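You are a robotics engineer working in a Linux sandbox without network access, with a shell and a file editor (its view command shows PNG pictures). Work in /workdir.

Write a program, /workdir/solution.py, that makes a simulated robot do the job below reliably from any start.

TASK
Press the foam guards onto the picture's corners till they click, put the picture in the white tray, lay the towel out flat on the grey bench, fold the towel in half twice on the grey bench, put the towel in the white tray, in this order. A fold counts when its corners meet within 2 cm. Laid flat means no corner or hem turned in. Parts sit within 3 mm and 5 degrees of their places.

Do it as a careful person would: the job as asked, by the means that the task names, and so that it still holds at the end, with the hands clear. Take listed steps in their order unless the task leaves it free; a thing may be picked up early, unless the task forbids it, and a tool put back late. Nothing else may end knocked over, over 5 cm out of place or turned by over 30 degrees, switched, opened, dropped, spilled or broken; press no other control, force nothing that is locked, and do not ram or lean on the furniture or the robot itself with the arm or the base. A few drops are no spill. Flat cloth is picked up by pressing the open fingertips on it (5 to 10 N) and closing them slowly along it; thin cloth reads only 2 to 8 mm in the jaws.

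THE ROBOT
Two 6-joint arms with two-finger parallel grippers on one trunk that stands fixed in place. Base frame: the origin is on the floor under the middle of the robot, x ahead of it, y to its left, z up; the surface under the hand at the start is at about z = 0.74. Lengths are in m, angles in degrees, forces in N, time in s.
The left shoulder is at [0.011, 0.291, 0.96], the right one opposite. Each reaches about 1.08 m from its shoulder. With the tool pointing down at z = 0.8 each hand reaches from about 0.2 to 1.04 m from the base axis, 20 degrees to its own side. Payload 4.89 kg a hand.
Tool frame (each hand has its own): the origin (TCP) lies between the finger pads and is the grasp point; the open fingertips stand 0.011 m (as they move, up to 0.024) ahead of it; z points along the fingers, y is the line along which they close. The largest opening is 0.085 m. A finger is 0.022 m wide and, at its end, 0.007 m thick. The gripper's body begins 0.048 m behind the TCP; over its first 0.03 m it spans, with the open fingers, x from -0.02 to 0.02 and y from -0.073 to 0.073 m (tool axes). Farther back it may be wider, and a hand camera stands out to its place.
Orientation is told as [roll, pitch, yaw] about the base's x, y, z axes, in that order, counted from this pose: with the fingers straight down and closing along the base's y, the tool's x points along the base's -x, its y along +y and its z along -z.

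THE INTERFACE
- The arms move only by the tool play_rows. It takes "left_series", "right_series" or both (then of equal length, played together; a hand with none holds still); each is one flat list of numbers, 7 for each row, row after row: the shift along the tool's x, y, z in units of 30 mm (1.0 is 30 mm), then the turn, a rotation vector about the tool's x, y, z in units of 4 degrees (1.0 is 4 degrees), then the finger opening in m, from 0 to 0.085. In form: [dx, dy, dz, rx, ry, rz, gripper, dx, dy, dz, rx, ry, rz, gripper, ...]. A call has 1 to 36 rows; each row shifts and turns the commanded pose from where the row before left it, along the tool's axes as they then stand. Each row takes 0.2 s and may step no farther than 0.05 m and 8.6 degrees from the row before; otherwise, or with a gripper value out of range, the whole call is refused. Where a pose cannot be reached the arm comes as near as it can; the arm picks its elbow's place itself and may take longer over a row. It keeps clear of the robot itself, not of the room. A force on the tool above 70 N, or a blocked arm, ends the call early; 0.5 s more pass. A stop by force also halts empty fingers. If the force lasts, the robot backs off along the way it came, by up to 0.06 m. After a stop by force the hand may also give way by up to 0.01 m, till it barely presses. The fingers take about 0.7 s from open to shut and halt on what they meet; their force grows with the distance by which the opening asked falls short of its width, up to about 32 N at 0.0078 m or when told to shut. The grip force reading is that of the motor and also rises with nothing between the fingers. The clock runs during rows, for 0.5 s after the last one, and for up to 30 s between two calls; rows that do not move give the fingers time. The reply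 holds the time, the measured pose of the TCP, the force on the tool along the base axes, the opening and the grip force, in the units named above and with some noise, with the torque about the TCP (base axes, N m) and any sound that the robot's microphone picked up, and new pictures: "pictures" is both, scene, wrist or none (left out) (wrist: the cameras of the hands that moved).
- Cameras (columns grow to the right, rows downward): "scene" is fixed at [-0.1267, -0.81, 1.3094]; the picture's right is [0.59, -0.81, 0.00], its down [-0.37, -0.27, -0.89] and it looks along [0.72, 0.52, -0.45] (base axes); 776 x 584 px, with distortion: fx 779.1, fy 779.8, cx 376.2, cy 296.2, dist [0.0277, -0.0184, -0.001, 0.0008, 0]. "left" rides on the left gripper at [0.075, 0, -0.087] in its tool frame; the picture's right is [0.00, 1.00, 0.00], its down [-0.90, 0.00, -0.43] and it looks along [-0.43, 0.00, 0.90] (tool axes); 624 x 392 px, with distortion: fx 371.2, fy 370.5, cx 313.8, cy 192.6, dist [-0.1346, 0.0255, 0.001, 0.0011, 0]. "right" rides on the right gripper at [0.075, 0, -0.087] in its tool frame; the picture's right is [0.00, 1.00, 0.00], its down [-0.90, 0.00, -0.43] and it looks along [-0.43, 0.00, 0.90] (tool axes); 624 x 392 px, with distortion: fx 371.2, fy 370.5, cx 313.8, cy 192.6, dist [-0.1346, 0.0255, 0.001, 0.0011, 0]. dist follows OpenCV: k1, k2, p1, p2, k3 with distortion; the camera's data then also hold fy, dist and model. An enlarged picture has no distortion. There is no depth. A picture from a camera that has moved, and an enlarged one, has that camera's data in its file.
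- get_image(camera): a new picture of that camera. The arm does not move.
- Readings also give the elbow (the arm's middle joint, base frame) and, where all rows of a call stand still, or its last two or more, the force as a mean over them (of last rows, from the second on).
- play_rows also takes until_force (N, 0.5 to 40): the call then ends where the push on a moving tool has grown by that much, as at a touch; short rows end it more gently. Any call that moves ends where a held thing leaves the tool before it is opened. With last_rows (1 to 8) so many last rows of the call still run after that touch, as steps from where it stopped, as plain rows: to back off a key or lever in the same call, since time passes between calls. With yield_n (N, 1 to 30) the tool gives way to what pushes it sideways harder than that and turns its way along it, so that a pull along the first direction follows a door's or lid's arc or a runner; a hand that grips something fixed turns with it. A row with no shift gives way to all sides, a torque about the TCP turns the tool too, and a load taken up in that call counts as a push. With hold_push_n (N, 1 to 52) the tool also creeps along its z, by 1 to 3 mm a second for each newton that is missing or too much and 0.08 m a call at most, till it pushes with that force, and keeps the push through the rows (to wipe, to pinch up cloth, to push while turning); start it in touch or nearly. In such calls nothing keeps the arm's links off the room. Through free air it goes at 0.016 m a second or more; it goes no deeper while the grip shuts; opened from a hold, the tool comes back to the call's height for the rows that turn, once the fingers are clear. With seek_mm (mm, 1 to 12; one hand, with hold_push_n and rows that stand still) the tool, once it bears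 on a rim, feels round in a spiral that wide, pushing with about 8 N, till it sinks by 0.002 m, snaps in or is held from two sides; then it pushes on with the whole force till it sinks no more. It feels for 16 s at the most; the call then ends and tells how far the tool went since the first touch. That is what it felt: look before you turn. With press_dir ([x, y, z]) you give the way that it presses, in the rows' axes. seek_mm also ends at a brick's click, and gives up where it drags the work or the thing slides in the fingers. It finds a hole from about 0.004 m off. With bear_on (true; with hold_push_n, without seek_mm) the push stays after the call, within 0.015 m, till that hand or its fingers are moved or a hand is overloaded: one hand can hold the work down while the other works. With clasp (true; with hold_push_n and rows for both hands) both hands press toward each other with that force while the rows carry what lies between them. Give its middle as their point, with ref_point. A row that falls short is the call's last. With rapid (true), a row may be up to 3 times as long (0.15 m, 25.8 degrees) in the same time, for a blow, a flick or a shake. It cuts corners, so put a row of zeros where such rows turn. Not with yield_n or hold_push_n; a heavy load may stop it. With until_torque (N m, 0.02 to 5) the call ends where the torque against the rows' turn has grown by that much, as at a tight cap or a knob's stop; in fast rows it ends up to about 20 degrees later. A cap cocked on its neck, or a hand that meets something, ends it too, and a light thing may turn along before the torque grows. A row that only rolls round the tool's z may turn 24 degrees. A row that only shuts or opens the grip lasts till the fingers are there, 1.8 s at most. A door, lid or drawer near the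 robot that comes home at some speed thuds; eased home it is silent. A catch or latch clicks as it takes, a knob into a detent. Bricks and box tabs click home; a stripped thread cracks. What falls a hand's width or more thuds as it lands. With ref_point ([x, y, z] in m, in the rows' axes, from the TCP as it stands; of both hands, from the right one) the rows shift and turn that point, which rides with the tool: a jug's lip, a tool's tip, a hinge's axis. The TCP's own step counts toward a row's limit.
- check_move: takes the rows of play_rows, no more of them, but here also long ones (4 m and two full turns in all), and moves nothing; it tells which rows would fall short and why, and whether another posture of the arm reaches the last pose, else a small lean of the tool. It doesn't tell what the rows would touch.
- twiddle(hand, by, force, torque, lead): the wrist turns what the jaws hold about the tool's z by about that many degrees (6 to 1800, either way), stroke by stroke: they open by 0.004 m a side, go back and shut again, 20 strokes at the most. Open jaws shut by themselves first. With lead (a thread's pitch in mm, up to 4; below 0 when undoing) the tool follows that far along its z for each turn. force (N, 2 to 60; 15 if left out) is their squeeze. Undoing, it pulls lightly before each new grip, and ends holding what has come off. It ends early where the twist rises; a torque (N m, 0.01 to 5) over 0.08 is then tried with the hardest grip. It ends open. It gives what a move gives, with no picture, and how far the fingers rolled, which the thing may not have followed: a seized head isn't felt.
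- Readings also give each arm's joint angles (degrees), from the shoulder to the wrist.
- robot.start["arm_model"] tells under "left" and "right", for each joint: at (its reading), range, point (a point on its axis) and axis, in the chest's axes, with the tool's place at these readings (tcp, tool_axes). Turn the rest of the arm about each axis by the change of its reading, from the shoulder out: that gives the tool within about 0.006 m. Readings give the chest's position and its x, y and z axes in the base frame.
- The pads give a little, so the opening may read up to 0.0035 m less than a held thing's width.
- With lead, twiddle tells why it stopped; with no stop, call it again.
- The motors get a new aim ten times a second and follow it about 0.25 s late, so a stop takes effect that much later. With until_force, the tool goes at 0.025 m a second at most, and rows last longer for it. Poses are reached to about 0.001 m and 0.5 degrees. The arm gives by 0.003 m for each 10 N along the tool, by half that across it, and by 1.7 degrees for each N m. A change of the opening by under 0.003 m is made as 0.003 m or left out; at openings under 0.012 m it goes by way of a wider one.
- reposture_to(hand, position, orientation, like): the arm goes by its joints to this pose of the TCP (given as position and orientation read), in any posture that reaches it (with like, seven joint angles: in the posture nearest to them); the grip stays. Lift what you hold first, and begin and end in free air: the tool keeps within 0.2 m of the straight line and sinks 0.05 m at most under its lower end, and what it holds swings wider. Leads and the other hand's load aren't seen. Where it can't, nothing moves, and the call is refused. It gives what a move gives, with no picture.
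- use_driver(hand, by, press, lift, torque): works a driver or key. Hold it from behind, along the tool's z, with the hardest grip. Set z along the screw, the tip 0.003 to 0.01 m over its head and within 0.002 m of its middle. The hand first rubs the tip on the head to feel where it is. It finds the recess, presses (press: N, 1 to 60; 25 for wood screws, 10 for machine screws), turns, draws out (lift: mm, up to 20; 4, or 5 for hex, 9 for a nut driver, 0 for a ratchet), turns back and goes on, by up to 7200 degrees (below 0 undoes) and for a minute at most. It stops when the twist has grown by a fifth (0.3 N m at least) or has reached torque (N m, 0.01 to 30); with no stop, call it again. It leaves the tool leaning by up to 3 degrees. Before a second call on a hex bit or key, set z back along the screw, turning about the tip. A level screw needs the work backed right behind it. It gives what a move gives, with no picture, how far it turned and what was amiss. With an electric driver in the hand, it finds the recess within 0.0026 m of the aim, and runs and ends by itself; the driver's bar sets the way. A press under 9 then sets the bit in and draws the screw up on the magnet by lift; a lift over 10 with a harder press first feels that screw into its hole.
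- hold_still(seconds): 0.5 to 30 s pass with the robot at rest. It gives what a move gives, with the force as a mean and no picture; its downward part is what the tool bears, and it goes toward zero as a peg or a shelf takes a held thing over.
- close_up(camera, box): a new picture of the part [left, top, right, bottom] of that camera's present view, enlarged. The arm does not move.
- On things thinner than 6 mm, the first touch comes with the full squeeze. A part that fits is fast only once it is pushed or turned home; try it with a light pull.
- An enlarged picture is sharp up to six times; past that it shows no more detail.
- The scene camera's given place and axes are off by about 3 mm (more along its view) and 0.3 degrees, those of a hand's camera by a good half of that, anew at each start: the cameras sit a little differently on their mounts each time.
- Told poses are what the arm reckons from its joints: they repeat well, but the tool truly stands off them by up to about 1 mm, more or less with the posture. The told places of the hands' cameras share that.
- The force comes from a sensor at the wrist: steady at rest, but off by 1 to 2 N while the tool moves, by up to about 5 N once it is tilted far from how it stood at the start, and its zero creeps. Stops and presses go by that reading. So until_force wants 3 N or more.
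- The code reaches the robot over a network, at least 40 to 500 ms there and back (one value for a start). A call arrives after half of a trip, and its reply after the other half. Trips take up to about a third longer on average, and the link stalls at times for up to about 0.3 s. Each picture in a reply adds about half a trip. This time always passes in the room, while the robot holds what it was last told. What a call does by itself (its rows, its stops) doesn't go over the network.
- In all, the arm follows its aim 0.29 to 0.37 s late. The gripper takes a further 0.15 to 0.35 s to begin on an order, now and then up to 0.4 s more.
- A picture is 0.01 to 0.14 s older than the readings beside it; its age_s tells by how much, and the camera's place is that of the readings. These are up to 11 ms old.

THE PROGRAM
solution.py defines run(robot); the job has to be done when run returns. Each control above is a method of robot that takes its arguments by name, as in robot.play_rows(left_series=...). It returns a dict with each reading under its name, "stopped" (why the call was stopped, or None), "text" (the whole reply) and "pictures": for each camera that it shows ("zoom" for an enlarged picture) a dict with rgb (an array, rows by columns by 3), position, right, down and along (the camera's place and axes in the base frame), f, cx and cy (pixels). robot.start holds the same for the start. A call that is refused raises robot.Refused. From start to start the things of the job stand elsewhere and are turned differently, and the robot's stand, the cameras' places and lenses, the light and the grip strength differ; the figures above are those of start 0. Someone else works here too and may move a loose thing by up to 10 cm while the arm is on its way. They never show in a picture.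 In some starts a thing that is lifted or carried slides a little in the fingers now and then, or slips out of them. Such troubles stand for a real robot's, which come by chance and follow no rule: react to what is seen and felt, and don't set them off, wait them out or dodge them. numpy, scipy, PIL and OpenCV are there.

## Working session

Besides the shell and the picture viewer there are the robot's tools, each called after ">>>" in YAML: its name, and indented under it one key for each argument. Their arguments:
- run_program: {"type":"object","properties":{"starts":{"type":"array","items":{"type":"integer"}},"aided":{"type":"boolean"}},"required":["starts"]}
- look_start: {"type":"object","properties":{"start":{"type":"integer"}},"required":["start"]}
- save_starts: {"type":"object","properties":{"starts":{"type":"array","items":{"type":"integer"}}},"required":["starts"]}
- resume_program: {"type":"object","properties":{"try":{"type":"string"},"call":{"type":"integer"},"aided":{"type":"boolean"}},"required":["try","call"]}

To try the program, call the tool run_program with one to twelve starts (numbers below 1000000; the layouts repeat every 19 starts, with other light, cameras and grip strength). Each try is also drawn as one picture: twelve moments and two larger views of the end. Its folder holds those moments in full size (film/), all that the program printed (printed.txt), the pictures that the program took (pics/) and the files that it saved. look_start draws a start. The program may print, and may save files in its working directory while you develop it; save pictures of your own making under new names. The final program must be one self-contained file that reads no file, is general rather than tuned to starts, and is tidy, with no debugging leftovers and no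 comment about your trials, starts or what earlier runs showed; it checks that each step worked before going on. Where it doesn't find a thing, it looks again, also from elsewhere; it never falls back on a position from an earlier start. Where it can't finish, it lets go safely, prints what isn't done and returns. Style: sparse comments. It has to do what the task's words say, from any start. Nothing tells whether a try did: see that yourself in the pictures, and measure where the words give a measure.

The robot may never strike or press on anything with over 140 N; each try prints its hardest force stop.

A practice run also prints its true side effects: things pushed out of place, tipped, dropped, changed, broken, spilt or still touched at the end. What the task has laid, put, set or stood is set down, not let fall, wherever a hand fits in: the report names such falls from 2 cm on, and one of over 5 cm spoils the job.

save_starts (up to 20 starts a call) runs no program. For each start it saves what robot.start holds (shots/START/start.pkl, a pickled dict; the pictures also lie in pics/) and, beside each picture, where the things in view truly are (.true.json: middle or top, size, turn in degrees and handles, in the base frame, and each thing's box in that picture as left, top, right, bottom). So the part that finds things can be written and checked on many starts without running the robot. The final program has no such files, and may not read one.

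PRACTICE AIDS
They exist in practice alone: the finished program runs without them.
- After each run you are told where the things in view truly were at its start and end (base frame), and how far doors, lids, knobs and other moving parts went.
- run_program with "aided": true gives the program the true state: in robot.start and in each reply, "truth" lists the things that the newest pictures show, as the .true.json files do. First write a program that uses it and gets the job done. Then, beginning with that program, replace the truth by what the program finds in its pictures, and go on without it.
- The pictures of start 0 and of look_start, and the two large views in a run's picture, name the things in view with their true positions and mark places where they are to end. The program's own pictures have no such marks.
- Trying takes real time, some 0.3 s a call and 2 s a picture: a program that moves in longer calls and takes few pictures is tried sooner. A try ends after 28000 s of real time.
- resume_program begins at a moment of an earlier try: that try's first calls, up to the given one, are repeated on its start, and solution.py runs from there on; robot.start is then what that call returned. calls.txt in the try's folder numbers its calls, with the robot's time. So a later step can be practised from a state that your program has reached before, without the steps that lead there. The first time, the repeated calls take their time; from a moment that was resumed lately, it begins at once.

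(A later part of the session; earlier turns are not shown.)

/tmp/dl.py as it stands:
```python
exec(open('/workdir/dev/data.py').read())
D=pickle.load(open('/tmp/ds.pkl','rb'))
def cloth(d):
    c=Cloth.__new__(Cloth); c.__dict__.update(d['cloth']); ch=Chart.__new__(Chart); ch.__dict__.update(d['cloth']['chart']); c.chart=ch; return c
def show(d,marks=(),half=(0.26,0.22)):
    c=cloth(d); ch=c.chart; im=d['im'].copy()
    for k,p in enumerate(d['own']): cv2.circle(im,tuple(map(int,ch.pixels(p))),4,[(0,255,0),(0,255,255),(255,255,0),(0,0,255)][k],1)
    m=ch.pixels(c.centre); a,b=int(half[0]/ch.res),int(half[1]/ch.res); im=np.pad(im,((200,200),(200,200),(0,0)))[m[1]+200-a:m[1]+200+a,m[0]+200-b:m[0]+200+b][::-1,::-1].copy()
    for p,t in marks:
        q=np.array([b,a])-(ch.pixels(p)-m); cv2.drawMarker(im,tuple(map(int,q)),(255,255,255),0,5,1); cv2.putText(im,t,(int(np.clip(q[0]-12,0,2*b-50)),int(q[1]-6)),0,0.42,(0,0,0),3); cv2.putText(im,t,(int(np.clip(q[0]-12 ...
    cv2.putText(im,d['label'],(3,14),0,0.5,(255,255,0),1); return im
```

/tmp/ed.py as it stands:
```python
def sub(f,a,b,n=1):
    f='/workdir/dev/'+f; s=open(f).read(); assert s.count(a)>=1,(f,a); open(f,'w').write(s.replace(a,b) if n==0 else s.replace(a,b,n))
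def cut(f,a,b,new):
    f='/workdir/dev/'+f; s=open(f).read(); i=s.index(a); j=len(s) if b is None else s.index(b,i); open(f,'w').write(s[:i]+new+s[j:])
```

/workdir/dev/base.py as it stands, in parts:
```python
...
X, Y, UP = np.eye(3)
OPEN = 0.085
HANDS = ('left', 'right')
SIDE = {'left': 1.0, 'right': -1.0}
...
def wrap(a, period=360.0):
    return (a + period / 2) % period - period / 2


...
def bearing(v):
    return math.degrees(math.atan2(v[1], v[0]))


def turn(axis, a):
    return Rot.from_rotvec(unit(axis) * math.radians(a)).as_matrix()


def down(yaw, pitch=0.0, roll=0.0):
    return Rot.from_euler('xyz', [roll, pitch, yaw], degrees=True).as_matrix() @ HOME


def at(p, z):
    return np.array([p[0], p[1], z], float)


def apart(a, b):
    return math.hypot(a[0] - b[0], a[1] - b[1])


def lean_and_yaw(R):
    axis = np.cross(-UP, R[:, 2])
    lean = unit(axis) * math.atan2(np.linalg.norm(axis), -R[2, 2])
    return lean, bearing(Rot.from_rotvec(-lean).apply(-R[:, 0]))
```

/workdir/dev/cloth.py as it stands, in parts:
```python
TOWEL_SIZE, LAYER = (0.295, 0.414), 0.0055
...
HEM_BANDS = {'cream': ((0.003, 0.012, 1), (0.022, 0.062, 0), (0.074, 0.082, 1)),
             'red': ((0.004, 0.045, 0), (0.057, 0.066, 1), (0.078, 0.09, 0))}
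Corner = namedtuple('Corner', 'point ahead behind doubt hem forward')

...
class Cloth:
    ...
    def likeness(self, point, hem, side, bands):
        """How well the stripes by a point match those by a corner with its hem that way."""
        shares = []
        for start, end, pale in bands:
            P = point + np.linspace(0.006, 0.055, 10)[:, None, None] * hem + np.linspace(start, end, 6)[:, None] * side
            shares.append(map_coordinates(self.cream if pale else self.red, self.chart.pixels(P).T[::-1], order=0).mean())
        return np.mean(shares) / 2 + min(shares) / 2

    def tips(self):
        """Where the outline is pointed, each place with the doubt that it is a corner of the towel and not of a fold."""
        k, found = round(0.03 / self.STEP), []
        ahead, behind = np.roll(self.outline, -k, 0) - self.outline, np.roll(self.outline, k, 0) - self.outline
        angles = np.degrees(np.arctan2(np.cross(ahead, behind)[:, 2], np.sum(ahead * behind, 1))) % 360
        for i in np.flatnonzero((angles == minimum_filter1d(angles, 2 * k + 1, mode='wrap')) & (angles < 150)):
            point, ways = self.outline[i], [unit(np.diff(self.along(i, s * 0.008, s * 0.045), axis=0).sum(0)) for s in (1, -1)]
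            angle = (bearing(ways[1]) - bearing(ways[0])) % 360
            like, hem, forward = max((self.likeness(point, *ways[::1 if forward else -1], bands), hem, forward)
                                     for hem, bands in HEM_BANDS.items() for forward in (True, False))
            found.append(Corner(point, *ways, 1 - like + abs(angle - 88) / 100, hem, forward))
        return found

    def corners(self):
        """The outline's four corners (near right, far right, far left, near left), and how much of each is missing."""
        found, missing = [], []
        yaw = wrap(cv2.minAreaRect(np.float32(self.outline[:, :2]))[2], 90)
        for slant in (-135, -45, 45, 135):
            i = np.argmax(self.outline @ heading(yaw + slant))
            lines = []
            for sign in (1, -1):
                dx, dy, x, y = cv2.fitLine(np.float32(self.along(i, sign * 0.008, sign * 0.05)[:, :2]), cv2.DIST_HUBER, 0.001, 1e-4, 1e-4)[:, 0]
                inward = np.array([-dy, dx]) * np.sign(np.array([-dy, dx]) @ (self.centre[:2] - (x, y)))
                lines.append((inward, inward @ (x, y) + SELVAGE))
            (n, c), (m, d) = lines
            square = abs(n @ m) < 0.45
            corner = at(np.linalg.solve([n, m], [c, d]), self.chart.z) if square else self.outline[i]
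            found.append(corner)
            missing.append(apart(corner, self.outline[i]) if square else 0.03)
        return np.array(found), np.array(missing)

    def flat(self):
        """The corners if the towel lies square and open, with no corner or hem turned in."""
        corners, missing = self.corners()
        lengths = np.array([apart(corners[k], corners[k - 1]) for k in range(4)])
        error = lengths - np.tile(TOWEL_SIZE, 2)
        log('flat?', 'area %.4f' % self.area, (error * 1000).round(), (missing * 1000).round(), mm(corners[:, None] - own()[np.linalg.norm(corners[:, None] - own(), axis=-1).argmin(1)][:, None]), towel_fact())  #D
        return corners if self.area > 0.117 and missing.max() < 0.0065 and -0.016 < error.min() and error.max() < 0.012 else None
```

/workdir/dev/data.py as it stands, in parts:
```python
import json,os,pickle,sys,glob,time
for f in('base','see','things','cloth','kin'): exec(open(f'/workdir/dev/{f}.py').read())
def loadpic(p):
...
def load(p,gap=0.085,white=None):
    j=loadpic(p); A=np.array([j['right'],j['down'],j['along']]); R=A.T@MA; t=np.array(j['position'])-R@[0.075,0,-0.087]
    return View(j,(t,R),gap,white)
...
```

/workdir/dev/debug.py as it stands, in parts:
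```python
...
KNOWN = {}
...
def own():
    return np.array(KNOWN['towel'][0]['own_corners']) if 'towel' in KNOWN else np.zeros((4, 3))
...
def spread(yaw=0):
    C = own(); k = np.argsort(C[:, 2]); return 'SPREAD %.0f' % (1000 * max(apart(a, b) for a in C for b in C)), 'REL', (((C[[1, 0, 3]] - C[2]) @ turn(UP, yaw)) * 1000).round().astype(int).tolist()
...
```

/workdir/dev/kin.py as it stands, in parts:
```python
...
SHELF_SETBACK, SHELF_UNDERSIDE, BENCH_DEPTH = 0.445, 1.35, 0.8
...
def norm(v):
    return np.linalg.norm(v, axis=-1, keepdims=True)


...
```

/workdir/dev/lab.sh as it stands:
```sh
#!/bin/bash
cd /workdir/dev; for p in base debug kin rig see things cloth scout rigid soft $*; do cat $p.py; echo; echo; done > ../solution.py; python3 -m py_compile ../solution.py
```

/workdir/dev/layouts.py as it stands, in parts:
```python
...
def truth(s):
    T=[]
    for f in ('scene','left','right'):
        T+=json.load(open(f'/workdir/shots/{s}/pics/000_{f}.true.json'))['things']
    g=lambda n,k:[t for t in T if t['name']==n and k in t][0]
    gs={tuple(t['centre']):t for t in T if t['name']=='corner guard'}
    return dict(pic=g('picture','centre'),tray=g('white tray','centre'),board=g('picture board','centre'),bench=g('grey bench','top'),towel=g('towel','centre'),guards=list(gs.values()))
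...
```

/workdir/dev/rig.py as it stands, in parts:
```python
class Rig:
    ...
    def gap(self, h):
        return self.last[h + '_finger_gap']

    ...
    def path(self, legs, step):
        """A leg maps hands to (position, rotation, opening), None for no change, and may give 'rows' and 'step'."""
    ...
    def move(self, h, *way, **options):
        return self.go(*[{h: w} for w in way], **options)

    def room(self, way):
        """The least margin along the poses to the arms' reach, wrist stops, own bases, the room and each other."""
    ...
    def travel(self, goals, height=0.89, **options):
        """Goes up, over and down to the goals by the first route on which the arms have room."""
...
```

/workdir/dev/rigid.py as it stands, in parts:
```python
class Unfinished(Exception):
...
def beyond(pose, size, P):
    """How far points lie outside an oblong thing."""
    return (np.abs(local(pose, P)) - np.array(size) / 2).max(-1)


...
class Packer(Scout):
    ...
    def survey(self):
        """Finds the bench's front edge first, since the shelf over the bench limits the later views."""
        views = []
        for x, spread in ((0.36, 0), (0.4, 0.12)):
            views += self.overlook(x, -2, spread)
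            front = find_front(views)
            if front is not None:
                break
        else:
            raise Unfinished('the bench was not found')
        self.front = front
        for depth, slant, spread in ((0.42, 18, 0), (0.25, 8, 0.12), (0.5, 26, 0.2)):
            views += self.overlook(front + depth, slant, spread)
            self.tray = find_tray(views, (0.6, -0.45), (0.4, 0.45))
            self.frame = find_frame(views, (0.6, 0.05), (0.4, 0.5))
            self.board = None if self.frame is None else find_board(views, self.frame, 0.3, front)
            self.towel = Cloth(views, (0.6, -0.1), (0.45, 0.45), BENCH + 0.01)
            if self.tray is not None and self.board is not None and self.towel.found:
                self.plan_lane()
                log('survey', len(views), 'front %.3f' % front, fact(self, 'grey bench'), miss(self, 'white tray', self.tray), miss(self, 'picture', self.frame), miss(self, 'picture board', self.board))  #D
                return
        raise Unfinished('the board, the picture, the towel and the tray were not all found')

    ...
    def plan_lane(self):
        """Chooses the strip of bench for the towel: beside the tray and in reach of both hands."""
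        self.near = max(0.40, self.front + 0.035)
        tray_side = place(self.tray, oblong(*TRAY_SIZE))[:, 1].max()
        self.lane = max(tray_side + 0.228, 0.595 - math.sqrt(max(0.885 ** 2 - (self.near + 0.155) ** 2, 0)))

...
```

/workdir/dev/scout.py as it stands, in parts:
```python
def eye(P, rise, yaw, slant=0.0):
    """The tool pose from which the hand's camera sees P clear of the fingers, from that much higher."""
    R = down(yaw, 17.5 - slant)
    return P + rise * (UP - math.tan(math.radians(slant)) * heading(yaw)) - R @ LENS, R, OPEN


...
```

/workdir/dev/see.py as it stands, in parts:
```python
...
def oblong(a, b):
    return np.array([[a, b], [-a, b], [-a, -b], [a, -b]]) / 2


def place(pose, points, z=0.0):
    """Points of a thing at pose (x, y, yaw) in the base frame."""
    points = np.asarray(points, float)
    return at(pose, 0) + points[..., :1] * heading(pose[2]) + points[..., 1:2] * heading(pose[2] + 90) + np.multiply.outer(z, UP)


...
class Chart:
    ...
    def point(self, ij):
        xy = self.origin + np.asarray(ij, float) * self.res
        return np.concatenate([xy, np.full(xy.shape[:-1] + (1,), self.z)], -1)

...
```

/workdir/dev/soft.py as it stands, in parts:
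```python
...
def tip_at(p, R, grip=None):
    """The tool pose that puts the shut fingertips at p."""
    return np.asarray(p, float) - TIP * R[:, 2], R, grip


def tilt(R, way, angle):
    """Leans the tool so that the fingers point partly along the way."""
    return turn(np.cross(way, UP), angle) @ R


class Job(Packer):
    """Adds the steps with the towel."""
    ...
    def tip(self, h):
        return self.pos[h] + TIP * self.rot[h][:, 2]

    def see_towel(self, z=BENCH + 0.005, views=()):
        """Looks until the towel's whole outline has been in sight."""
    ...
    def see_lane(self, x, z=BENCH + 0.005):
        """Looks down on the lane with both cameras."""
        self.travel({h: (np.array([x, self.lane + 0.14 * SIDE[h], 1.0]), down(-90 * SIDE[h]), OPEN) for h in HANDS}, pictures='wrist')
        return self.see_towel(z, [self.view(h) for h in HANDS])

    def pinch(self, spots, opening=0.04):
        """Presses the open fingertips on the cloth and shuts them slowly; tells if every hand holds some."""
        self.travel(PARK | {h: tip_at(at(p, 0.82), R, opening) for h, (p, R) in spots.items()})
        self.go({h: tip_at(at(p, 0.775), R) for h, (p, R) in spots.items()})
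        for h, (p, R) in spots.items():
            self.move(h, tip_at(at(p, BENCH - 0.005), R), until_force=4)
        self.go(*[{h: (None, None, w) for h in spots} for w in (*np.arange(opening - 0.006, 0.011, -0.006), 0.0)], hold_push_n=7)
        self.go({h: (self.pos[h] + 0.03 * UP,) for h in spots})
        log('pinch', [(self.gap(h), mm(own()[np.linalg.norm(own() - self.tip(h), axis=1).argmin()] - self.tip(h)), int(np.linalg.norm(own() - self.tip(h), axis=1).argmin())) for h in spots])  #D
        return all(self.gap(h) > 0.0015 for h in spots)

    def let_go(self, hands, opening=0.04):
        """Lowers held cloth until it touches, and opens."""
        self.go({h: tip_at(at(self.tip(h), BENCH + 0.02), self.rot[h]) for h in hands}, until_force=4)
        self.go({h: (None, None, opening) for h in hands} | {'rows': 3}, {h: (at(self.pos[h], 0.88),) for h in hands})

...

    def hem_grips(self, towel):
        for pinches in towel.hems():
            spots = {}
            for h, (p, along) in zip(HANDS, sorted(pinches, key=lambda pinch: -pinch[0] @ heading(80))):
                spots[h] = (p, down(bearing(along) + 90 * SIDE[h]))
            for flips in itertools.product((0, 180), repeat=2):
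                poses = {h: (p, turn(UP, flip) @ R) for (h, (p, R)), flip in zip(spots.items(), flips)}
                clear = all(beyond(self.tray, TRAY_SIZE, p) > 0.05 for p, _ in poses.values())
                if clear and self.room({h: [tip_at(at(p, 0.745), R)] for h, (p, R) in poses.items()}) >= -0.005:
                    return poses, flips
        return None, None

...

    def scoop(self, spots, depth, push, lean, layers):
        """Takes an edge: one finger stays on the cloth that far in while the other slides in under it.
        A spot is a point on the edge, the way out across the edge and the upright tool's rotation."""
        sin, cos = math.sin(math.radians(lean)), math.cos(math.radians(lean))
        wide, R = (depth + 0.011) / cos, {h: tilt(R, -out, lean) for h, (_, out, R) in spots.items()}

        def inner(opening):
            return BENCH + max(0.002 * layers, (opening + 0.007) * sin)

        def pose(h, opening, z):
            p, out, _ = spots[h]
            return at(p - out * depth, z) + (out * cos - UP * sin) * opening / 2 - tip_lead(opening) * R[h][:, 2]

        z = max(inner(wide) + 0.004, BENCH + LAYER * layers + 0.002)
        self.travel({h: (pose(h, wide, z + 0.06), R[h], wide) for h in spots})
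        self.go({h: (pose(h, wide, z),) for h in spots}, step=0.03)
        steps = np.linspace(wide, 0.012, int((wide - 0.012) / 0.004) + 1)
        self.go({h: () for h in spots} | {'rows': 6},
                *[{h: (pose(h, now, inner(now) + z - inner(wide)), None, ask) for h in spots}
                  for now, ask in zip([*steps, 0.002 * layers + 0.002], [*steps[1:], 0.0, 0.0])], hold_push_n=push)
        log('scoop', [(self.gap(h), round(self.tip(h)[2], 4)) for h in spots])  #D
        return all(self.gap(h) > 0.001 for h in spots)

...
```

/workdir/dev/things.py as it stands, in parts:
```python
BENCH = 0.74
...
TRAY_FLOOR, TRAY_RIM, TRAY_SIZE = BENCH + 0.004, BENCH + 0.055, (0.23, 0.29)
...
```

View /workdir/pics/m.png

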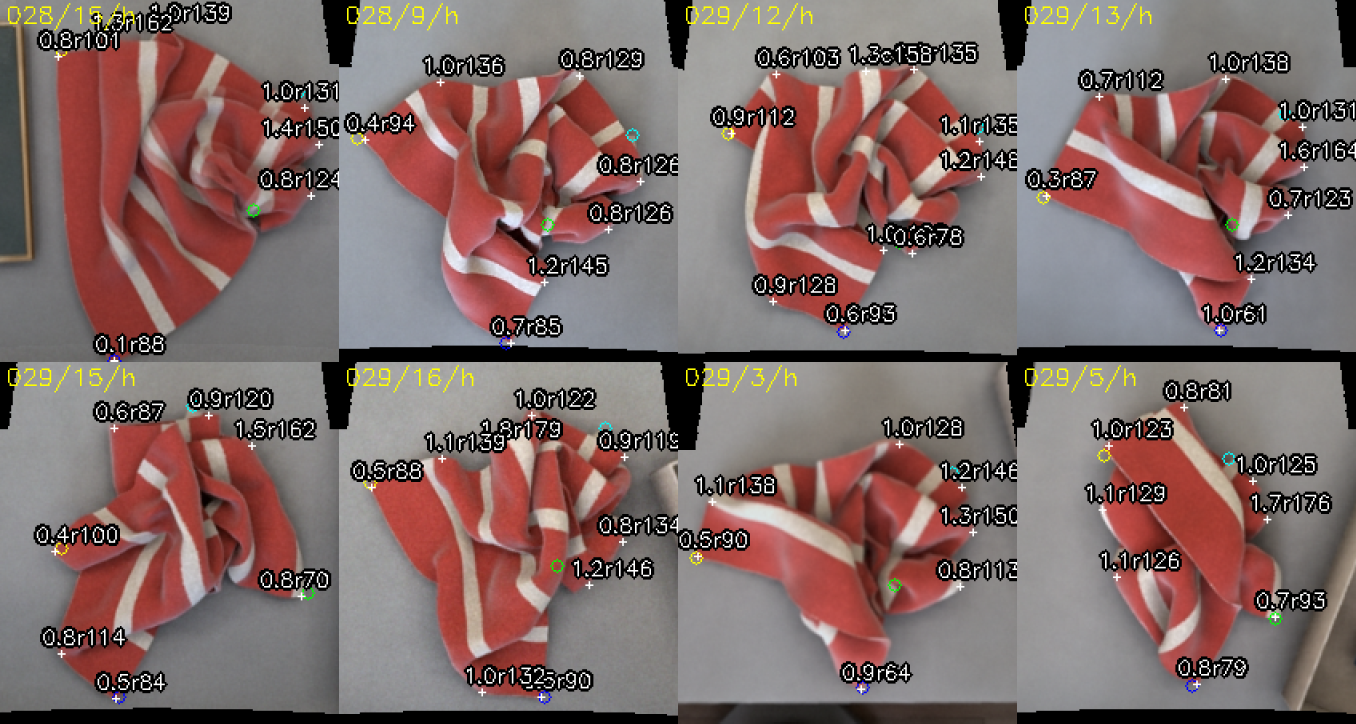

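```bash
cd /workdir; python3 - <<'E'
exec(open('/tmp/ed.py').read())
sub('cloth.py',"Corner = namedtuple('Corner', 'point ahead behind doubt hem forward')","Tip = namedtuple('Tip', 'point run ahead behind doubt hem')")
cut('cloth.py',"            like, hem, forward = max(","    def corners(",'''            like, hem = max((self.likeness(point, *ways[::way], bands), hem) for hem, bands in HEM_BANDS.items() for way in (1, -1))
            pale = self.cream[(np.linalg.norm(self.chart.P - point, axis=-1) < 0.034) & (self.mask > 0)].mean()
            by_stripes, by_shape = 1 - like + abs(angle - 88) / 100, 0.45 + 3 * pale + max(angle - 95, 0) / 100
            found.append(Tip(point, i * self.STEP, *ways, *min((by_stripes, hem), (by_shape, 'red'))))
        return found

    def edges(self):
        """Pairs of tips that may be the ends of an edge, in the outline's order, each with a cost; short hems cost least."""
        pairs, girth = [], len(self.outline) * self.STEP
        for first, second in itertools.permutations(self.tips(), 2):
            span, run = apart(first.point, second.point), (second.run - first.run) % girth
            long = first.hem != second.hem
            if span > 0.12 and run < girth / 2:
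                misfit = 20 * max(span - TOWEL_SIZE[long] - 0.015, 0) + 3 * abs(run - TOWEL_SIZE[long]) + 5 * max(0.2 - span, 0)
                pairs.append((first.doubt + second.doubt + misfit + 0.25 * long, first, second))
        return pairs

''')
E
cat > /tmp/t3.py <<'E'
exec(open('/tmp/dl.py').read())
def kind(d,a,b):
    js=[]
    for t in (a,b):
        dist=np.linalg.norm((d['own']-t.point)[:,:2],axis=1); js.append(dist.argmin() if dist.min()<0.018 else None)
    if None in js: return 'none' if js==[None,None] else 'one'
    return 'short' if js[0]//2==js[1]//2 else 'diag' if (js[0]-js[1])%2==0 else 'long'
import collections; C=collections.Counter()
for k,d in D.items():
    P=sorted(cloth(d).edges(),key=lambda p:p[0]); ks=[kind(d,*p[1:]) for p in P]
    best='short' if 'short' in ks else 'long' if 'long' in ks else 'other'; C[best,ks[0]]+=1
    if best!=ks[0] or k.endswith('h'): print(k,best,[(x,round(float(p[0]),2)) for x,p in zip(ks,P)][:4])
print(C)
E
python3 /tmp/t3.py
```

```text
028/12/2 short [('long', 0.44), ('short', 0.52), ('short', 0.54), ('one', 0.65)]
028/15/h short [('short', 0.67), ('one', 1.02), ('diag', 1.3), ('one', 1.32)]
028/9/h short [('short', 0.94), ('one', 1.3), ('one', 1.38), ('one', 1.42)]
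029/11/0 other [('one', 1.16), ('none', 1.33), ('one', 1.4), ('none', 1.59)]
029/12/h short [('one', 1.17), ('one', 1.52), ('short', 1.53), ('none', 1.57)]
029/12/0 short [('long', 0.54), ('short', 0.56), ('one', 0.67), ('one', 1.37)]
029/12/1 long [('one', 0.58), ('long', 0.73), ('none', 1.58), ('one', 1.82)]
029/12/3 long [('one', 0.31), ('long', 0.59), ('one', 0.98), ('none', 1.02)]
029/12/5 short [('long', 0.49), ('short', 0.55), ('one', 1.18), ('one', 1.62)]
029/12/6 short [('long', 0.54), ('one', 1.04), ('one', 1.31), ('short', 1.32)]
029/13/h short [('short', 1.02), ('one', 1.19), ('one', 1.23), ('one', 1.3)]
029/15/h short [('one', 0.99), ('none', 1.21), ('one', 1.23), ('long', 1.38)]
029/16/h short [('short', 0.93), ('one', 1.33), ('one', 1.35), ('one', 1.5)]
029/3/h short [('short', 1.17), ('one', 1.46), ('one', 1.59), ('one', 1.61)]
029/4/0 long [('one', 0.92), ('long', 1.39), ('one', 1.43), ('one', 1.57)]
029/4/1 long [('one', 1.14), ('long', 1.57), ('none', 1.6), ('one', 1.81)]
029/4/2 other [('none', 0.98), ('none', 1.23), ('one', 1.5), ('one', 2.04)]
029/5/h short [('short', 1.22), ('one', 1.44), ('one', 1.57), ('one', 1.61)]
029/6/0 short [('none', 1.18), ('one', 1.18), ('one', 1.48), ('one', 1.58)]
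029/6/3 long [('one', 0.55), ('one', 1.6), ('none', 1.6), ('one', 1.62)]
029/6/5 long [('one', 0.45), ('long', 0.59), ('none', 1.71), ('one', 1.74)]
Counter({('short', 'short'): 41, ('long', 'long'): 7, ('long', 'one'): 6, ('short', 'long'): 4, ('short', 'one'): 2, ('other', 'one'): 1, ('other', 'none'): 1, ('short', 'none'): 1})
```

```bash
cd /workdir; python3 - <<'E'
exec(open('/tmp/ed.py').read())
sub('cloth.py',"by_stripes, by_shape = 1 - like + abs(angle - 88) / 100,","by_stripes, by_shape = 1.5 * (1 - like) + abs(angle - 88) / 70,")
cut('soft.py',"    def hem_grips(","    def scoop(",'''    def abreast(self, x, z, width, lean=0, grip=None, **pace):
        """Both hands' fingertips side by side over the lane."""
        return {h: tip_at((x, self.lane + SIDE[h] * width / 2, z), tilt(down(0), X, lean), grip) for h in HANDS} | pace

    def edge_grips(self, towel, tried):
        """The two pinches to lift the towel by, and whether its body will hang on the hands' far side."""
        plans = []
        for (cost, first, second), beyond_hands in itertools.product(towel.edges(), (True, False)):
            half = [min((bearing(tip.behind) - bearing(tip.ahead)) % 360 / 2, 28) for tip in (first, second)]
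            pinches = [(first.point + 0.027 * turn(UP, half[0]) @ first.ahead, first.ahead),
                       (second.point + 0.027 * turn(UP, -half[1]) @ second.behind, second.behind)]
            spots = {h: (p, down(bearing(along) + 90 * SIDE[h])) for h, (p, along) in zip(HANDS, pinches[::1 if beyond_hands else -1])}
            swing = abs(wrap(bearing(spots['left'][0] - spots['right'][0]) - 90))
            cost += 0.3 * sum(all(apart(p, q) < 0.045 for (p, _), q in zip(pinches, pair)) for pair in tried)
            if swing < 125:
                plans.append((cost + swing / 1000 + 0.03 * (not beyond_hands), spots, beyond_hands, [p for p, _ in pinches]))
        for _, spots, beyond_hands, pair in sorted(plans, key=lambda plan: plan[0]):
            if self.can_pinch(spots):
                tried.append(pair)
                log('edge %.2f' % _, beyond_hands, mm(pair), [round(lean_and_yaw(R)[1]) for _, R in spots.values()], 'of', len(plans), 'best %.2f' % min(p[0] for p in plans))  #D
                return spots, beyond_hands
        return None, None

    def can_pinch(self, spots):
        """Whether the fingers clear the tray and the arms have room from there to the middle of the lane."""
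        way = {}
        for h, (p, R) in spots.items():
            yaw = lean_and_yaw(R)[1]
            if beyond(self.tray, TRAY_SIZE, place((*p[:2], yaw), oblong(0.044, 0.11))).min() < 0 or p[0] < self.front + 0.01:
                return False
            end = self.abreast(self.shelf_free, 1.0, 0.18)[h][0]
            way[h] = [tip_at(at(p, 0.745), R)] + [(at(p, 0.97) * (1 - t) + end * t, down(yaw * (1 - t))) for t in np.linspace(0, 1, 9)]
        return self.room(way) >= -0.005

    @property
    def shelf_free(self):
        """How far out upright hands can be held high."""
        return min(0.6, self.front + SHELF_SETBACK - 0.09)

    def drape(self, toward):
        """Lifts the towel by an edge, draws the edge taut and lays the towel toward the robot or away from it."""
        both, x = self.abreast, self.shelf_free
        self.go({h: (at(self.pos[h], 0.95),) for h in HANDS}, both(x, 1.0, 0.18), both(x, 1.165, 0.18))
        self.go(both(x, 1.165, 0.35), until_force=3)
        width = self.pos['left'][1] - self.pos['right'][1] - 0.003
        log('taut %.3f' % width, [self.gap(h) for h in HANDS])  #D
        if toward:
            swing = [both(x + 0.18, 1.16, width, 55, step=0.03), both(0.92, 1.16, width, 68, step=0.03), both(0.92, 1.16, width, 68, rows=4)]
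            x, short = self.near + 0.01, 0.06
        else:
            swing = [both(self.near - 0.08, 1.165, width, step=0.025), both(self.near - 0.08, 1.165, width, rows=4)]
            x, short = self.near + 0.39, -0.06
        self.go(*swing, both(x + short, 0.79, width, step=0.025), both(x, 0.75, width, step=0.02))
        wide = max(0.33, width + 0.02)
        self.go(both(x, 0.75, width + 0.02, 0, 0.03, rows=3), both(x, 0.746, min(width + 0.04, wide)), both(x, 0.746, wide, step=0.01), both(x, 0.83, wide))

    def lay_flat(self):
        towel, tried = self.see_towel(BENCH + 0.008), []
        for _ in range(14):
            spots, toward = self.edge_grips(towel, tried)
            if spots is None:
                raise Unfinished('the towel shows no two corners to take it by')
            if self.pinch(spots):
                self.drape(toward)
            else:
                self.let_go(HANDS)
            towel = self.see_lane(self.near + 0.22)
            corners = towel.flat()
            if corners is not None and apart(corners.mean(0), (self.near + 0.2, self.lane)) < 0.08:
                return corners
        raise Unfinished('the towel does not lie flat')

''')
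E
python3 /tmp/t3.py | tail -1; cat dev/fake.py | head -20
cat > /tmp/k3.py <<'E'
exec(open('/tmp/dl.py').read())
for f in('rig','scout','rigid','soft'): exec(open(f'/workdir/dev/{f}.py').read())
def log(*a): pass
def mm(v): return 0
J=Job.__new__(Job); J.grip={h:0 for h in HANDS}
def go(*legs,step=0.045,**k):
    w=J.path(legs,step); M.append(round(1000*J.room(w)))
    for h in w: J.pos[h],J.rot[h],_=w[h][-1]
    if 'until_force' in k:
        for h in HANDS: J.pos[h][1]=J.lane+SIDE[h]*W/2
J.go=go; J.gap=lambda h:0
for front in (0.22,0.27,0.32,0.42):
  for lane in (-0.094,-0.046):
    J.front,J.lane,J.near=front,lane,max(0.4,front+0.035); out=[]
    for toward in (True,False):
      for W in (0.212,0.335):
        M=[]; J.pos={h:np.array([0.5,lane+0.12*SIDE[h],0.8]) for h in HANDS}; J.rot={h:down(0) for h in HANDS}; J.drape(toward); out.append(M)
    print(front,lane,out)
# plans on the data
import collections; C=collections.Counter()
for k,d in D.items():
    run,s,n=k.split('/'); T=json.loads(open(f'/workdir/runs/{run}_start{s}/truth.jsonl').readline())['truth']
    t=[x for x in T if x['name']=='white tray'][0]; J.tray=np.array([*t.get('centre',t.get('top'))[:2],t['yaw']]); J.front=[x for x in T if x['name']=='grey bench'][0]['top'][0]-0.4; J.plan_lane()
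    c=cloth(d); tried=[]; spots,tw=J.edge_grips(c,tried); best=min(c.edges(),key=lambda p:p[0])
    ok=spots is not None and apart(tried[0][0],best[1].point)<0.03 and apart(tried[0][1],best[2].point)<0.03; C[ok,tw]+=1
    if not ok: print(k,'best not feasible',best[1].point.round(2),best[2].point.round(2),round(bearing(best[1].ahead)),round(bearing(best[2].behind)),J.tray,J.front,spots is None)
print(C)
E
python3 /tmp/k3.py
```

```text
Counter({('short', 'short'): 41, ('long', 'long'): 7, ('long', 'one'): 6, ('short', 'long'): 4, ('short', 'one'): 3, ('other', 'one'): 1, ('other', 'none'): 1})
# dry run against a kinematic stand-in for the robot
import pickle,sys,numpy as np,importlib.util,os,json
os.chdir('/tmp')
spec=importlib.util.spec_from_file_location('sol','/workdir/solution.py'); S=importlib.util.module_from_spec(spec); spec.loader.exec_module(S)
from scipy.spatial.transform import Rotation as Rot
class Fake:
    def __init__(s,n,towels):
        s.start=pickle.load(open(f'/workdir/shots/{n}/start.pkl','rb')); T=[]
        for f in('scene','left','right'): T+=json.load(open(f'/workdir/shots/{n}/pics/000_{f}.true.json'))['things']
        s.start['truth']=T; s.st=dict(s.start); s.t=0; s.towels=list(towels); s.n=0
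        s.p={h:np.array(s.start[h+'_position']) for h in S.HANDS}; s.R={h:S.down(*s.start[h+'_orientation'][::-1]) for h in S.HANDS}
    def play_rows(s,pictures='none',**k):
        s.n+=1; rows={h:np.reshape(k[h+'_series'],(-1,7)) for h in S.HANDS if h+'_series' in k}; bad=set()
        for i in range(len(next(iter(rows.values())))):
            L={}
            for h in S.HANDS:
                if h in rows:
                    r=rows[h][i]; assert np.linalg.norm(r[:3])*.03<=.05 and np.linalg.norm(r[3:6])*4<=8.6,(r)
                    s.p[h]=s.p[h]+s.R[h]@r[:3]*.03; s.R[h]=s.R[h]@Rot.from_rotvec(r[3:6]*4,degrees=True).as_matrix()
                    if 'until_force' in k: s.p[h][2]=max(s.p[h][2],0.766)
0.22 -0.094 [[32, 32, 8, 74], [32, 32, 8, 77], [32, 32, 32, 74], [32, 32, 32, 109]]
0.22 -0.046 [[32, 32, 8, 74], [32, 32, 8, 95], [32, 32, 32, 74], [32, 32, 32, 120]]
0.27 -0.094 [[45, 45, 22, 74], [45, 45, 22, 77], [45, 45, 57, 74], [45, 45, 57, 109]]
0.27 -0.046 [[45, 45, 22, 74], [45, 45, 22, 95], [45, 45, 57, 74], [45, 45, 57, 128]]
0.32 -0.094 [[45, 45, 39, 74], [45, 45, 39, 77], [45, 45, 74, 74], [45, 45, 107, 109]]
0.32 -0.046 [[45, 45, 39, 74], [45, 45, 39, 95], [45, 45, 74, 74], [45, 45, 107, 128]]
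0.42 -0.094 [[45, 45, 74, 74], [45, 45, 74, 118], [45, 45, 38, 38], [45, 45, 65, 59]]
0.42 -0.046 [[45, 45, 74, 74], [45, 45, 74, 132], [45, 45, 59, 59], [45, 45, 83, 76]]
028/12/0 best not feasible [ 0.76 -0.48  0.74] [ 0.88 -0.23  0.74] 63 -122 [  0.453  -0.557 -85.   ] 0.27 False
028/12/2 best not feasible [ 0.4  -0.31  0.74] [ 0.81 -0.28  0.74] 7 -175 [  0.453  -0.557 -85.   ] 0.27 False
028/2/1 best not feasible [ 0.81 -0.3   0.74] [ 0.81 -0.    0.74] 88 -91 [  0.458  -0.547 -91.   ] 0.27 False
029/3/0 best not feasible [0.41 0.04 0.74] [ 0.42 -0.24  0.74] -84 95 [  0.612  -0.447 -73.   ] 0.41999999999999993 False
029/4/1 best not feasible [ 0.7  -0.07  0.74] [0.65 0.09 0.74] 105 -71 [  0.462  -0.509 -82.   ] 0.27 False
Counter({(True, True): 31, (True, False): 27, (False, True): 3, (False, False): 2})
```

```bash
cd /workdir; python3 - <<'E'
exec(open('/tmp/ed.py').read())
sub('soft.py',"            cost += 0.3 * sum(all(apart(p, q) < 0.045 for (p, _), q in zip(pinches, pair)) for pair in tried)","            cost += sum(weight for pair, weight in tried if all(apart(p, q) < 0.045 for (p, _), q in zip(pinches, pair)))")
sub('soft.py',"tried.append(pair)","tried.append([pair, 0.12])")
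sub('soft.py',"                self.drape(toward)\n","                tried[-1][1] = 0.3\n                self.drape(toward)\n")
sub('soft.py',"p[0] < self.front + 0.01","p[0] < self.front")
E
cd runs; grep -h survey 029_*/log.txt | awk '{print $5, $9}' | tr '\n' ' '; echo; for s in 028_start15 028_start9 029_start3 029_start13 029_start14 029_start16; do echo "== $s"; grep -E "scoop|held \[|FOLD|lifted|BOXED|watch" $s/log.txt | sed 's/STILL.*seen/seen/' | cut -c1-200; done
```

```text
0.223 [0.62, 0.271 [0.67, 0.271 [0.67, 0.271 [0.67, 0.219 [0.62, 0.271 [0.67, 0.219 [0.62, 0.271 [0.67, 0.419 [0.82, 0.271 [0.67, 0.271 [0.67, 0.319 [0.72, 
== 028_start15
 311.7 watch (0.3 4.1 -0.0)
 407.2 scoop [(0.006, 0.7418), (0.006, 0.7412)]
 413.0 held [0.0048, 0.0044]
 418.0 FOLD1 [-3, -16] [8, -2] seen [[4, 1], [201, 8], [204, 9], [-2, 5]] open 0.51 top 0.760
 429.2 scoop [(0.008, 0.7443), (0.0109, 0.7431)]
 433.8 held [0.0065, 0.0104]
 442.0 FOLD2 SPREAD 11 REL [[6, -2, 5], [2, -6, 12], [9, 2, 18], [0, 0, 0]] seen [[2, -3], [205, -9], [209, 134], [-3, 148]] c3 [-4, 0] open 0.26 top 0.773
 460.3 scoop [(0.01, 0.7476)]
 477.8 BOXED SPREAD 19 REL [[0, -11, 3], [-9, -13, 16], [-15, 0, 27], [0, 0, 0]] [-47, -71] open 0.25 top 0.804 [{'centre': [0.399, -0.488, 0.754], 'yaw': -2.0, 'tilt': 0, 'foot_top_z': [0.744, 0.764]
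== 028_start9
 218.4 watch (0.7 2.6 -0.0)
 315.3 scoop [(0.0048, 0.742), (0.0045, 0.7415)]
 320.9 held [0.0045, 0.0039]
 325.4 FOLD1 [0, -12] [8, 2] seen [[4, 1], [202, -2], [201, 2], [-2, 1]] open 0.52 top 0.758
 337.4 scoop [(0.0064, 0.7446), (0.0092, 0.7431)]
 341.7 held [0.0045, 0.0076]
 349.8 FOLD2 SPREAD 12 REL [[6, 1, 5], [1, -2, 12], [-1, 10, 19], [0, 0, 0]] seen [[-7, -6], [200, -18], [208, 128], [-2, 142]] c3 [1, -5] open 0.27 top 0.776
 367.7 scoop [(0.0148, 0.7476)]
 387.0 BOXED SPREAD 15 REL [[-1, 2, 6], [-3, -2, 12], [-8, 12, 22], [0, 0, 0]] [-80, -65] open 0.25 top 0.817 [{'centre': [0.518, -0.664, 0.754], 'yaw': -4.0, 'tilt': 0, 'foot_top_z': [0.744, 0.764]}]
== 029_start3
 225.7 watch None
 357.9 scoop [(0.0049, 0.7414), (0.0065, 0.7427)]
 363.6 held [0.0046, 0.0046]
 368.1 FOLD1 [1, 0] [1, 7] seen [[-5, 0], [195, 5], [205, 5], [-2, 0]] open 0.51 top 0.759
 378.8 scoop [(0.0087, 0.7421), (0.0068, 0.7445)]
 383.1 held [0.0072, 0.0065]
 391.6 FOLD2 SPREAD 17 REL [[0, 1, 6], [-10, 14, 9], [-8, 5, 25]] seen [[-6, -136], [208, -126], [194, 24], [-10, 16]] c2 [1, 3] open 0.27 top 0.773
 410.4 scoop [(0.008, 0.7482)]
 414.2 lifted SPREAD 19 REL [[6, 5, 5], [-10, 16, 11], [5, 9, 38]]
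 423.8 watch (-3.2 3.6 -1.0)
 436.7 BOXED 17 SPREAD 28 REL [[-9, -3, 3], [-24, 14, 1], [-26, 4, 14]] [-70, 53] open 0.27 top 0.804 [{'centre': [0.613, -0.444, 0.754], 'yaw': 17.0, 'tilt': 0, 'foot_top_z': [0.744, 0.764]}]
== 029_start13
 221.7 watch (-0.4 -1.7 -0.4)
 360.6 scoop [(0.0045, 0.7413), (0.0045, 0.7413)]
 366.2 held [0.0045, 0.0045]
 370.9 FOLD1 [1, -5] [8, 5] seen [[7, 0], [203, 5], [197, 4], [-6, -4]] open 0.51 top 0.759
 381.3 scoop [(0.009, 0.7438), (0.007, 0.7443)]
 385.7 held [0.0077, 0.0064]
 392.5 FOLD2 SPREAD 22 REL [[2, -3, 6], [10, 18, 13], [4, 7, 28]] seen [[-8, -135], [207, -127], [207, 19], [-4, 16]] c2 [-3, -2] open 0.27 top 0.775
 411.8 scoop [(0.008, 0.7473)]
 415.6 lifted SPREAD 24 REL [[-2, -2, 11], [3, 21, 19], [-5, 12, 25]]
 427.6 watch (-0.1 -1.6 -0.5)
 440.9 BOXED 164 SPREAD 103 REL [[-81, 24, 20], [-88, 41, 25], [-100, 27, 30]] [13, 30] open 0.25 top 0.818 [{'centre': [0.475, -0.568, 0.754], 'yaw': -16.0, 'tilt': 0, 'foot_top_z': [0.744, 0.764]}]
== 029_start14
 269.5 watch (-0.2 5.3 -0.3)
 366.8 scoop [(0.0052, 0.7421), (0.0064, 0.7426)]
 372.5 held [0.0048, 0.0044]
 377.4 FOLD1 [9, -7] [8, 11] seen [[0, -1], [203, 0], [199, 0], [-4, 0]] open 0.52 top 0.765
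 388.9 scoop [(0.0085, 0.7442), (0.0064, 0.7449)]
 393.5 held [0.0072, 0.004]
 400.3 FOLD2 SPREAD 16 REL [[8, -7, 5], [6, 9, 11], [2, 1, 18]] seen [[-6, -147], [209, -127], [196, 17], [-9, 0]] c2 [-6, -4] open 0.27 top 0.775
 418.9 scoop [(0.0104, 0.7477)]
 422.8 lifted SPREAD 15 REL [[-3, -5, 12], [-1, 10, 27], [-5, 1, 33]]
 433.5 watch (0.1 6.2 -0.3)
 446.4 BOXED -152 SPREAD 161 REL [[-144, 1, 0], [-146, 18, 3], [-161, -2, 6]] [60, 55] open 0.24 top 0.832 [{'centre': [0.469, -0.416, 0.754], 'yaw': -152.0, 'tilt': 0, 'foot_top_z': [0.744, 0.764]}]
== 029_start16
 250.3 watch (-2.5 4.1 0.2)
 348.2 scoop [(0.008, 0.742), (0.0067, 0.7415)]
 354.1 held [0.0065, 0.0045]
 358.1 FOLD1 [3, -2] [2, 14] seen [[4, -4], [207, -5], [196, -4], [-3, -3]] open 0.51 top 0.759
 368.9 scoop [(0.0095, 0.743), (0.0067, 0.7445)]
 373.3 held [0.008, 0.0053]
 380.2 FOLD2 SPREAD 13 REL [[3, -1, 5], [3, 12, 10], [5, 8, 19]] seen [[-12, -138], [206, -135], [205, 14], [-2, 10]] c2 [-1, -2] open 0.27 top 0.774
 398.0 scoop [(0.0088, 0.7476)]
 401.8 lifted SPREAD 19 REL [[-5, 1, 11], [-1, 19, 23], [-7, 13, 27]]
 413.4 watch (-2.3 4.0 0.1)
 426.7 BOXED -158 SPREAD 30 REL [[-12, 5, 1], [-18, 18, 7], [-30, 2, 4]] [-59, 54] open 0.25 top 0.803 [{'centre': [0.477, -0.54, 0.754], 'yaw': -158.0, 'tilt': 0, 'foot_top_z': [0.744, 0.764]}]
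```

```bash
cd /workdir; cat > /tmp/tc.py <<'E'
import json,sys,numpy as np
L=[json.loads(l) for l in open(f'/workdir/runs/{sys.argv[1]}_start{sys.argv[2]}/truth.jsonl')]
for l in L:
    for t in l['truth']:
        if t['name']=='towel' and float(sys.argv[3])<=l['t']<=float(sys.argv[4]): print(l['t'],l['n'],(np.array(t['own_corners'])*1000).round().astype(int).tolist(),t['top_z'])
E
for a in "14 415 448" "13 408 442" "16 396 428" "3 408 438"; do echo $a; python3 /tmp/tc.py 029 $a; done; python3 - <<'E'
import glob,cv2,numpy as np
ims=[]
for s in (3,13,14,16):
    fs=sorted(glob.glob(f'/workdir/runs/029_start{s}/pics/*_right.png'))
    import json
    c=[f for f in fs if abs(json.load(open(f[:-4]+'.json'))['position'][2]-1.08)<0.002]
    a=cv2.imread(c[-1]); l=sorted(glob.glob(f'/workdir/runs/029_start{s}/pics/*_left.png')); n=int(c[-1].split('/')[-1][:3]); b=cv2.imread([f for f in l if int(f.split('/')[-1][:3])<n][-1])
    ims.append(cv2.resize(np.vstack([b,a]),None,fx=0.65,fy=0.65,interpolation=cv2.INTER_AREA))
cv2.imwrite('/workdir/pics/m.png',np.hstack(ims))
E
```

```text
14 415 448
418.9 122 [[412, 130, 769], [414, 115, 756], [416, 118, 743], [411, 120, 778]] 0.778
422.8 123 [[587, 143, 1051], [585, 128, 1036], [588, 133, 1024], [583, 134, 1057]] 1.057
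429.1 124 [[414, -530, 1047], [414, -509, 1031], [451, -497, 839], [411, -507, 1061]] 1.061
433.5 125 [[414, -530, 1047], [414, -509, 1031], [439, -509, 838], [411, -507, 1061]] 1.061
439.5 126 [[561, -450, 808], [554, -433, 794], [437, -496, 775], [552, -431, 827]] 0.828
442.0 127 [[577, -442, 778], [567, -428, 775], [440, -495, 775], [581, -418, 781]] 0.832
446.4 128 [[577, -442, 778], [567, -428, 775], [440, -495, 775], [581, -418, 781]] 0.832
13 408 442
411.8 130 [[419, 70, 762], [419, 47, 756], [423, 53, 746], [414, 60, 775]] 0.781
415.6 131 [[594, 74, 1046], [589, 51, 1038], [591, 53, 1027], [586, 65, 1052]] 1.059
422.6 132 [[366, -608, 1046], [374, -590, 1036], [428, -598, 848], [367, -596, 1065]] 1.065
427.6 133 [[366, -608, 1046], [374, -590, 1036], [418, -604, 850], [367, -596, 1065]] 1.065
433.5 134 [[524, -653, 805], [524, -635, 798], [457, -592, 755], [520, -641, 830]] 0.83
435.9 135 [[530, -656, 780], [528, -638, 775], [457, -592, 755], [545, -646, 785]] 0.818
440.9 136 [[530, -656, 780], [528, -638, 775], [457, -592, 755], [545, -646, 785]] 0.818
16 396 428
398.0 126 [[424, 72, 769], [427, 55, 759], [434, 55, 749], [420, 65, 776]] 0.784
401.8 127 [[604, 75, 1048], [600, 57, 1036], [605, 56, 1025], [598, 69, 1052]] 1.059
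408.4 128 [[414, -645, 1044], [413, -623, 1038], [409, -623, 1026], [419, -631, 1057]] 1.06
413.4 129 [[414, -644, 1045], [413, -623, 1037], [409, -623, 1026], [419, -631, 1057]] 1.06
419.4 130 [[566, -579, 805], [557, -564, 800], [550, -565, 783], [567, -568, 819]] 0.825
421.9 131 [[575, -576, 782], [565, -566, 776], [552, -566, 775], [581, -557, 779]] 0.803
426.7 132 [[575, -576, 782], [565, -566, 776], [552, -566, 775], [581, -557, 779]] 0.803
3 408 438
410.4 131 [[457, 108, 762], [475, 98, 755], [467, 90, 745], [471, 102, 788]] 0.788
414.2 132 [[631, 118, 1037], [647, 107, 1031], [641, 102, 1026], [646, 111, 1064]] 1.064
419.1 133 [[678, -357, 1042], [698, -363, 1036], [691, -369, 1031], [694, -360, 1068]] 1.068
423.8 134 [[678, -358, 1042], [698, -363, 1036], [691, -370, 1031], [694, -360, 1068]] 1.068
429.7 135 [[522, -406, 811], [542, -411, 803], [537, -415, 792], [538, -407, 836]] 0.836
432.0 136 [[505, -406, 776], [524, -418, 778], [532, -412, 775], [506, -416, 789]] 0.804
436.7 137 [[505, -406, 776], [524, -418, 778], [532, -412, 775], [506, -416, 789]] 0.804
```

View /workdir/pics/m.png

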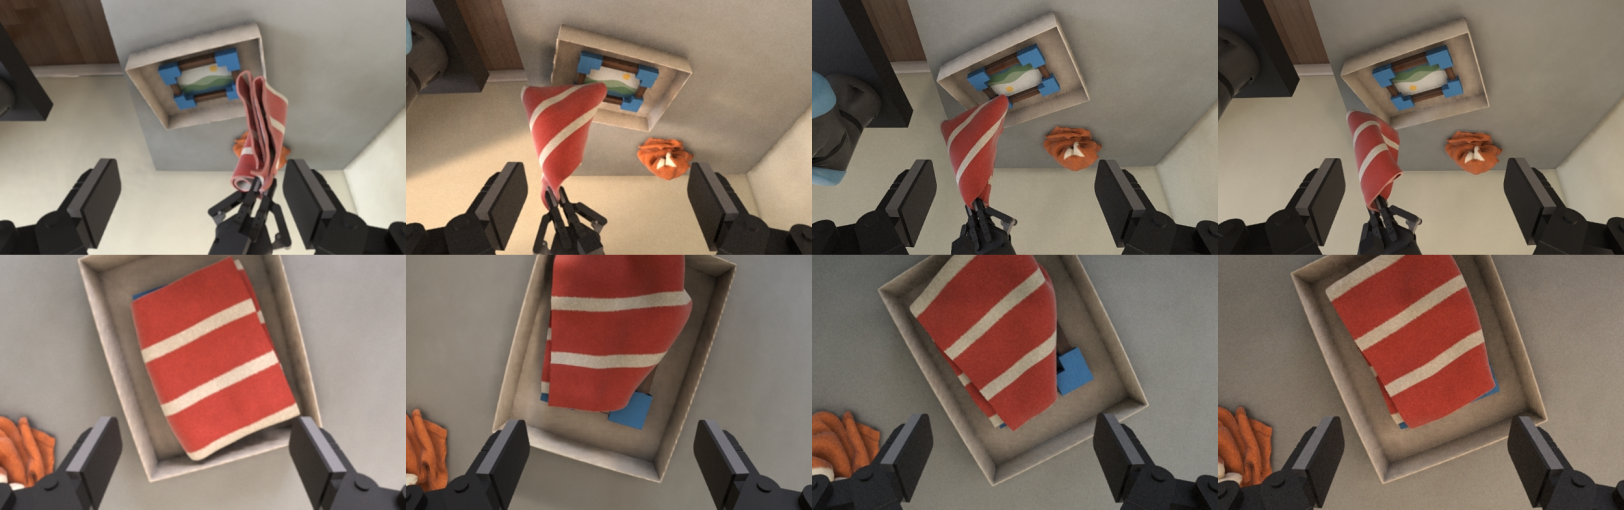

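```bash
cd /workdir; for s in 16 14; do grep -E "survey|FOLD2|mount|pulled" runs/029_start$s/log.txt | cut -c1-110; t=$(grep FOLD2 runs/029_start$s/log.txt | awk '{print $1}'); grep " $t s" runs/029_start$s/calls.txt; done
cat > dev/e21.py <<'E'
def setup(robot):
    job = Job(robot)
    job.grip = {h: job.gap(h) if job.gap(h) < 0.08 else OPEN for h in HANDS}
    job.front, job.near, job.lane = 0.271, 0.40, -0.07
    job.travel({'left': (np.array([0.5, 0.3, 1.05]), down(0), OPEN)}, pictures='both')
    return job
def snap(job, tag, box=(180, 60, 460, 300)):
    z = job.robot.close_up(camera='left', box=list(box))['pictures']['zoom']['rgb']
    KNOWN.setdefault('snaps', []).append(cv2.putText(cv2.resize(np.ascontiguousarray(z[::-1, ::-1, :3]), (392, 336), interpolation=cv2.INTER_AREA), tag, (4, 18), 0, 0.6, (255, 255, 0), 2))
    S = KNOWN['snaps'] + [KNOWN['snaps'][0] * 0] * (-len(KNOWN['snaps']) % 4)
    cv2.imwrite('snaps.png', np.vstack([np.hstack(S[i:i + 4]) for i in range(0, len(S), 4)])[..., ::-1])
E
cat > dev/e22.py <<'E'
def run(robot):
    job = setup(robot); h = 'right'
    C = own(); near_left = at(C[2], BENCH); along = X
    log('start', *spread())
    job.travel({'left': eye(near_left + 0.02 * X - 0.03 * Y, 0.07, -90, 72)}, pictures='wrist')
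    go = job.go
    def slow(*legs, **k):
        if 'hold_push_n' in k:
            n = len(legs)
            for part in (legs[:1], legs[1:5], legs[5:9], legs[9:12], legs[12:]):
                r = go(*part, **k); snap(job, 'gap %.0f' % (1000 * job.gap(h)))
            return r
        return go(*legs, **k)
    job.go = slow
    job.scoop({h: (near_left - 0.04 * Y, -along, down(90))}, 0.045, 7, 27, 4)
    start, R = job.tip(h), job.rot[h]
    job.move(h, tip_at(at(start + 0.005 * X, 0.775), R)); snap(job, 'up'); log('up', *spread())
    job.move(h, *[tip_at(at(start + x * along, z), R) for x, z in ((0.015, 0.79), (0.14, 0.93), (0.17, 1.0))], step=0.025)
    job.move(h, *[tip_at(at(start + x * along, z), R) for x, z in ((0.16, 0.94), (0.15, 0.90), (0.03, 0.79), (0, 0.764))], step=0.02); snap(job, 'down'); log('down', *spread())
    p = job.pos[h]
    job.move(h, (p - 0.01 * X, None, 0.04), (), (), (p - 0.02 * X + 0.04 * UP,), step=0.03); snap(job, 'open'); log('open', *spread())
E
dev/lab.sh e21 e22
```

```text
   4.3 survey 4 front 0.271 [{'yaw': -90.0, 'centre': [0.67, -0.27, 0.74]}] (-2.3 3.9 -0.0) (-2.3 0.7 0.5) (-2
 221.3 pulled [0.   0.25 0.  ] lane 0.400 -0.094 (-1.8 1.6 -0.3) (0.6 1.3 -0.4)
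 286.1 mount right 9 [-1.9  0.5  1.5  0.8  0.8  0.1] rms 0.28 ['(0.1 1.9 -0.1)', '(-0.2 0.8 0.9)', '(2.0 -0.4 
 380.2 FOLD2 SPREAD 13 REL [[3, -1, 5], [3, 12, 10], [5, 8, 19]] seen [[-12, -138], [206, -135], [205, 14], [-
121 380.2 s play_rows
   5.2 survey 4 front 0.271 [{'yaw': -90.0, 'centre': [0.67, -0.12, 0.74]}] (-2.4 -1.4 -0.1) (-2.4 -1.7 -0.3) 
 238.3 pulled [-0.15   0.098  0.   ] lane 0.400 -0.018 (-4.2 0.2 0.3) (-1.4 0.9 0.4)
 400.3 FOLD2 SPREAD 16 REL [[8, -7, 5], [6, 9, 11], [2, 1, 18]] seen [[-6, -147], [209, -127], [196, 17], [-9,
117 400.3 s play_rows
```

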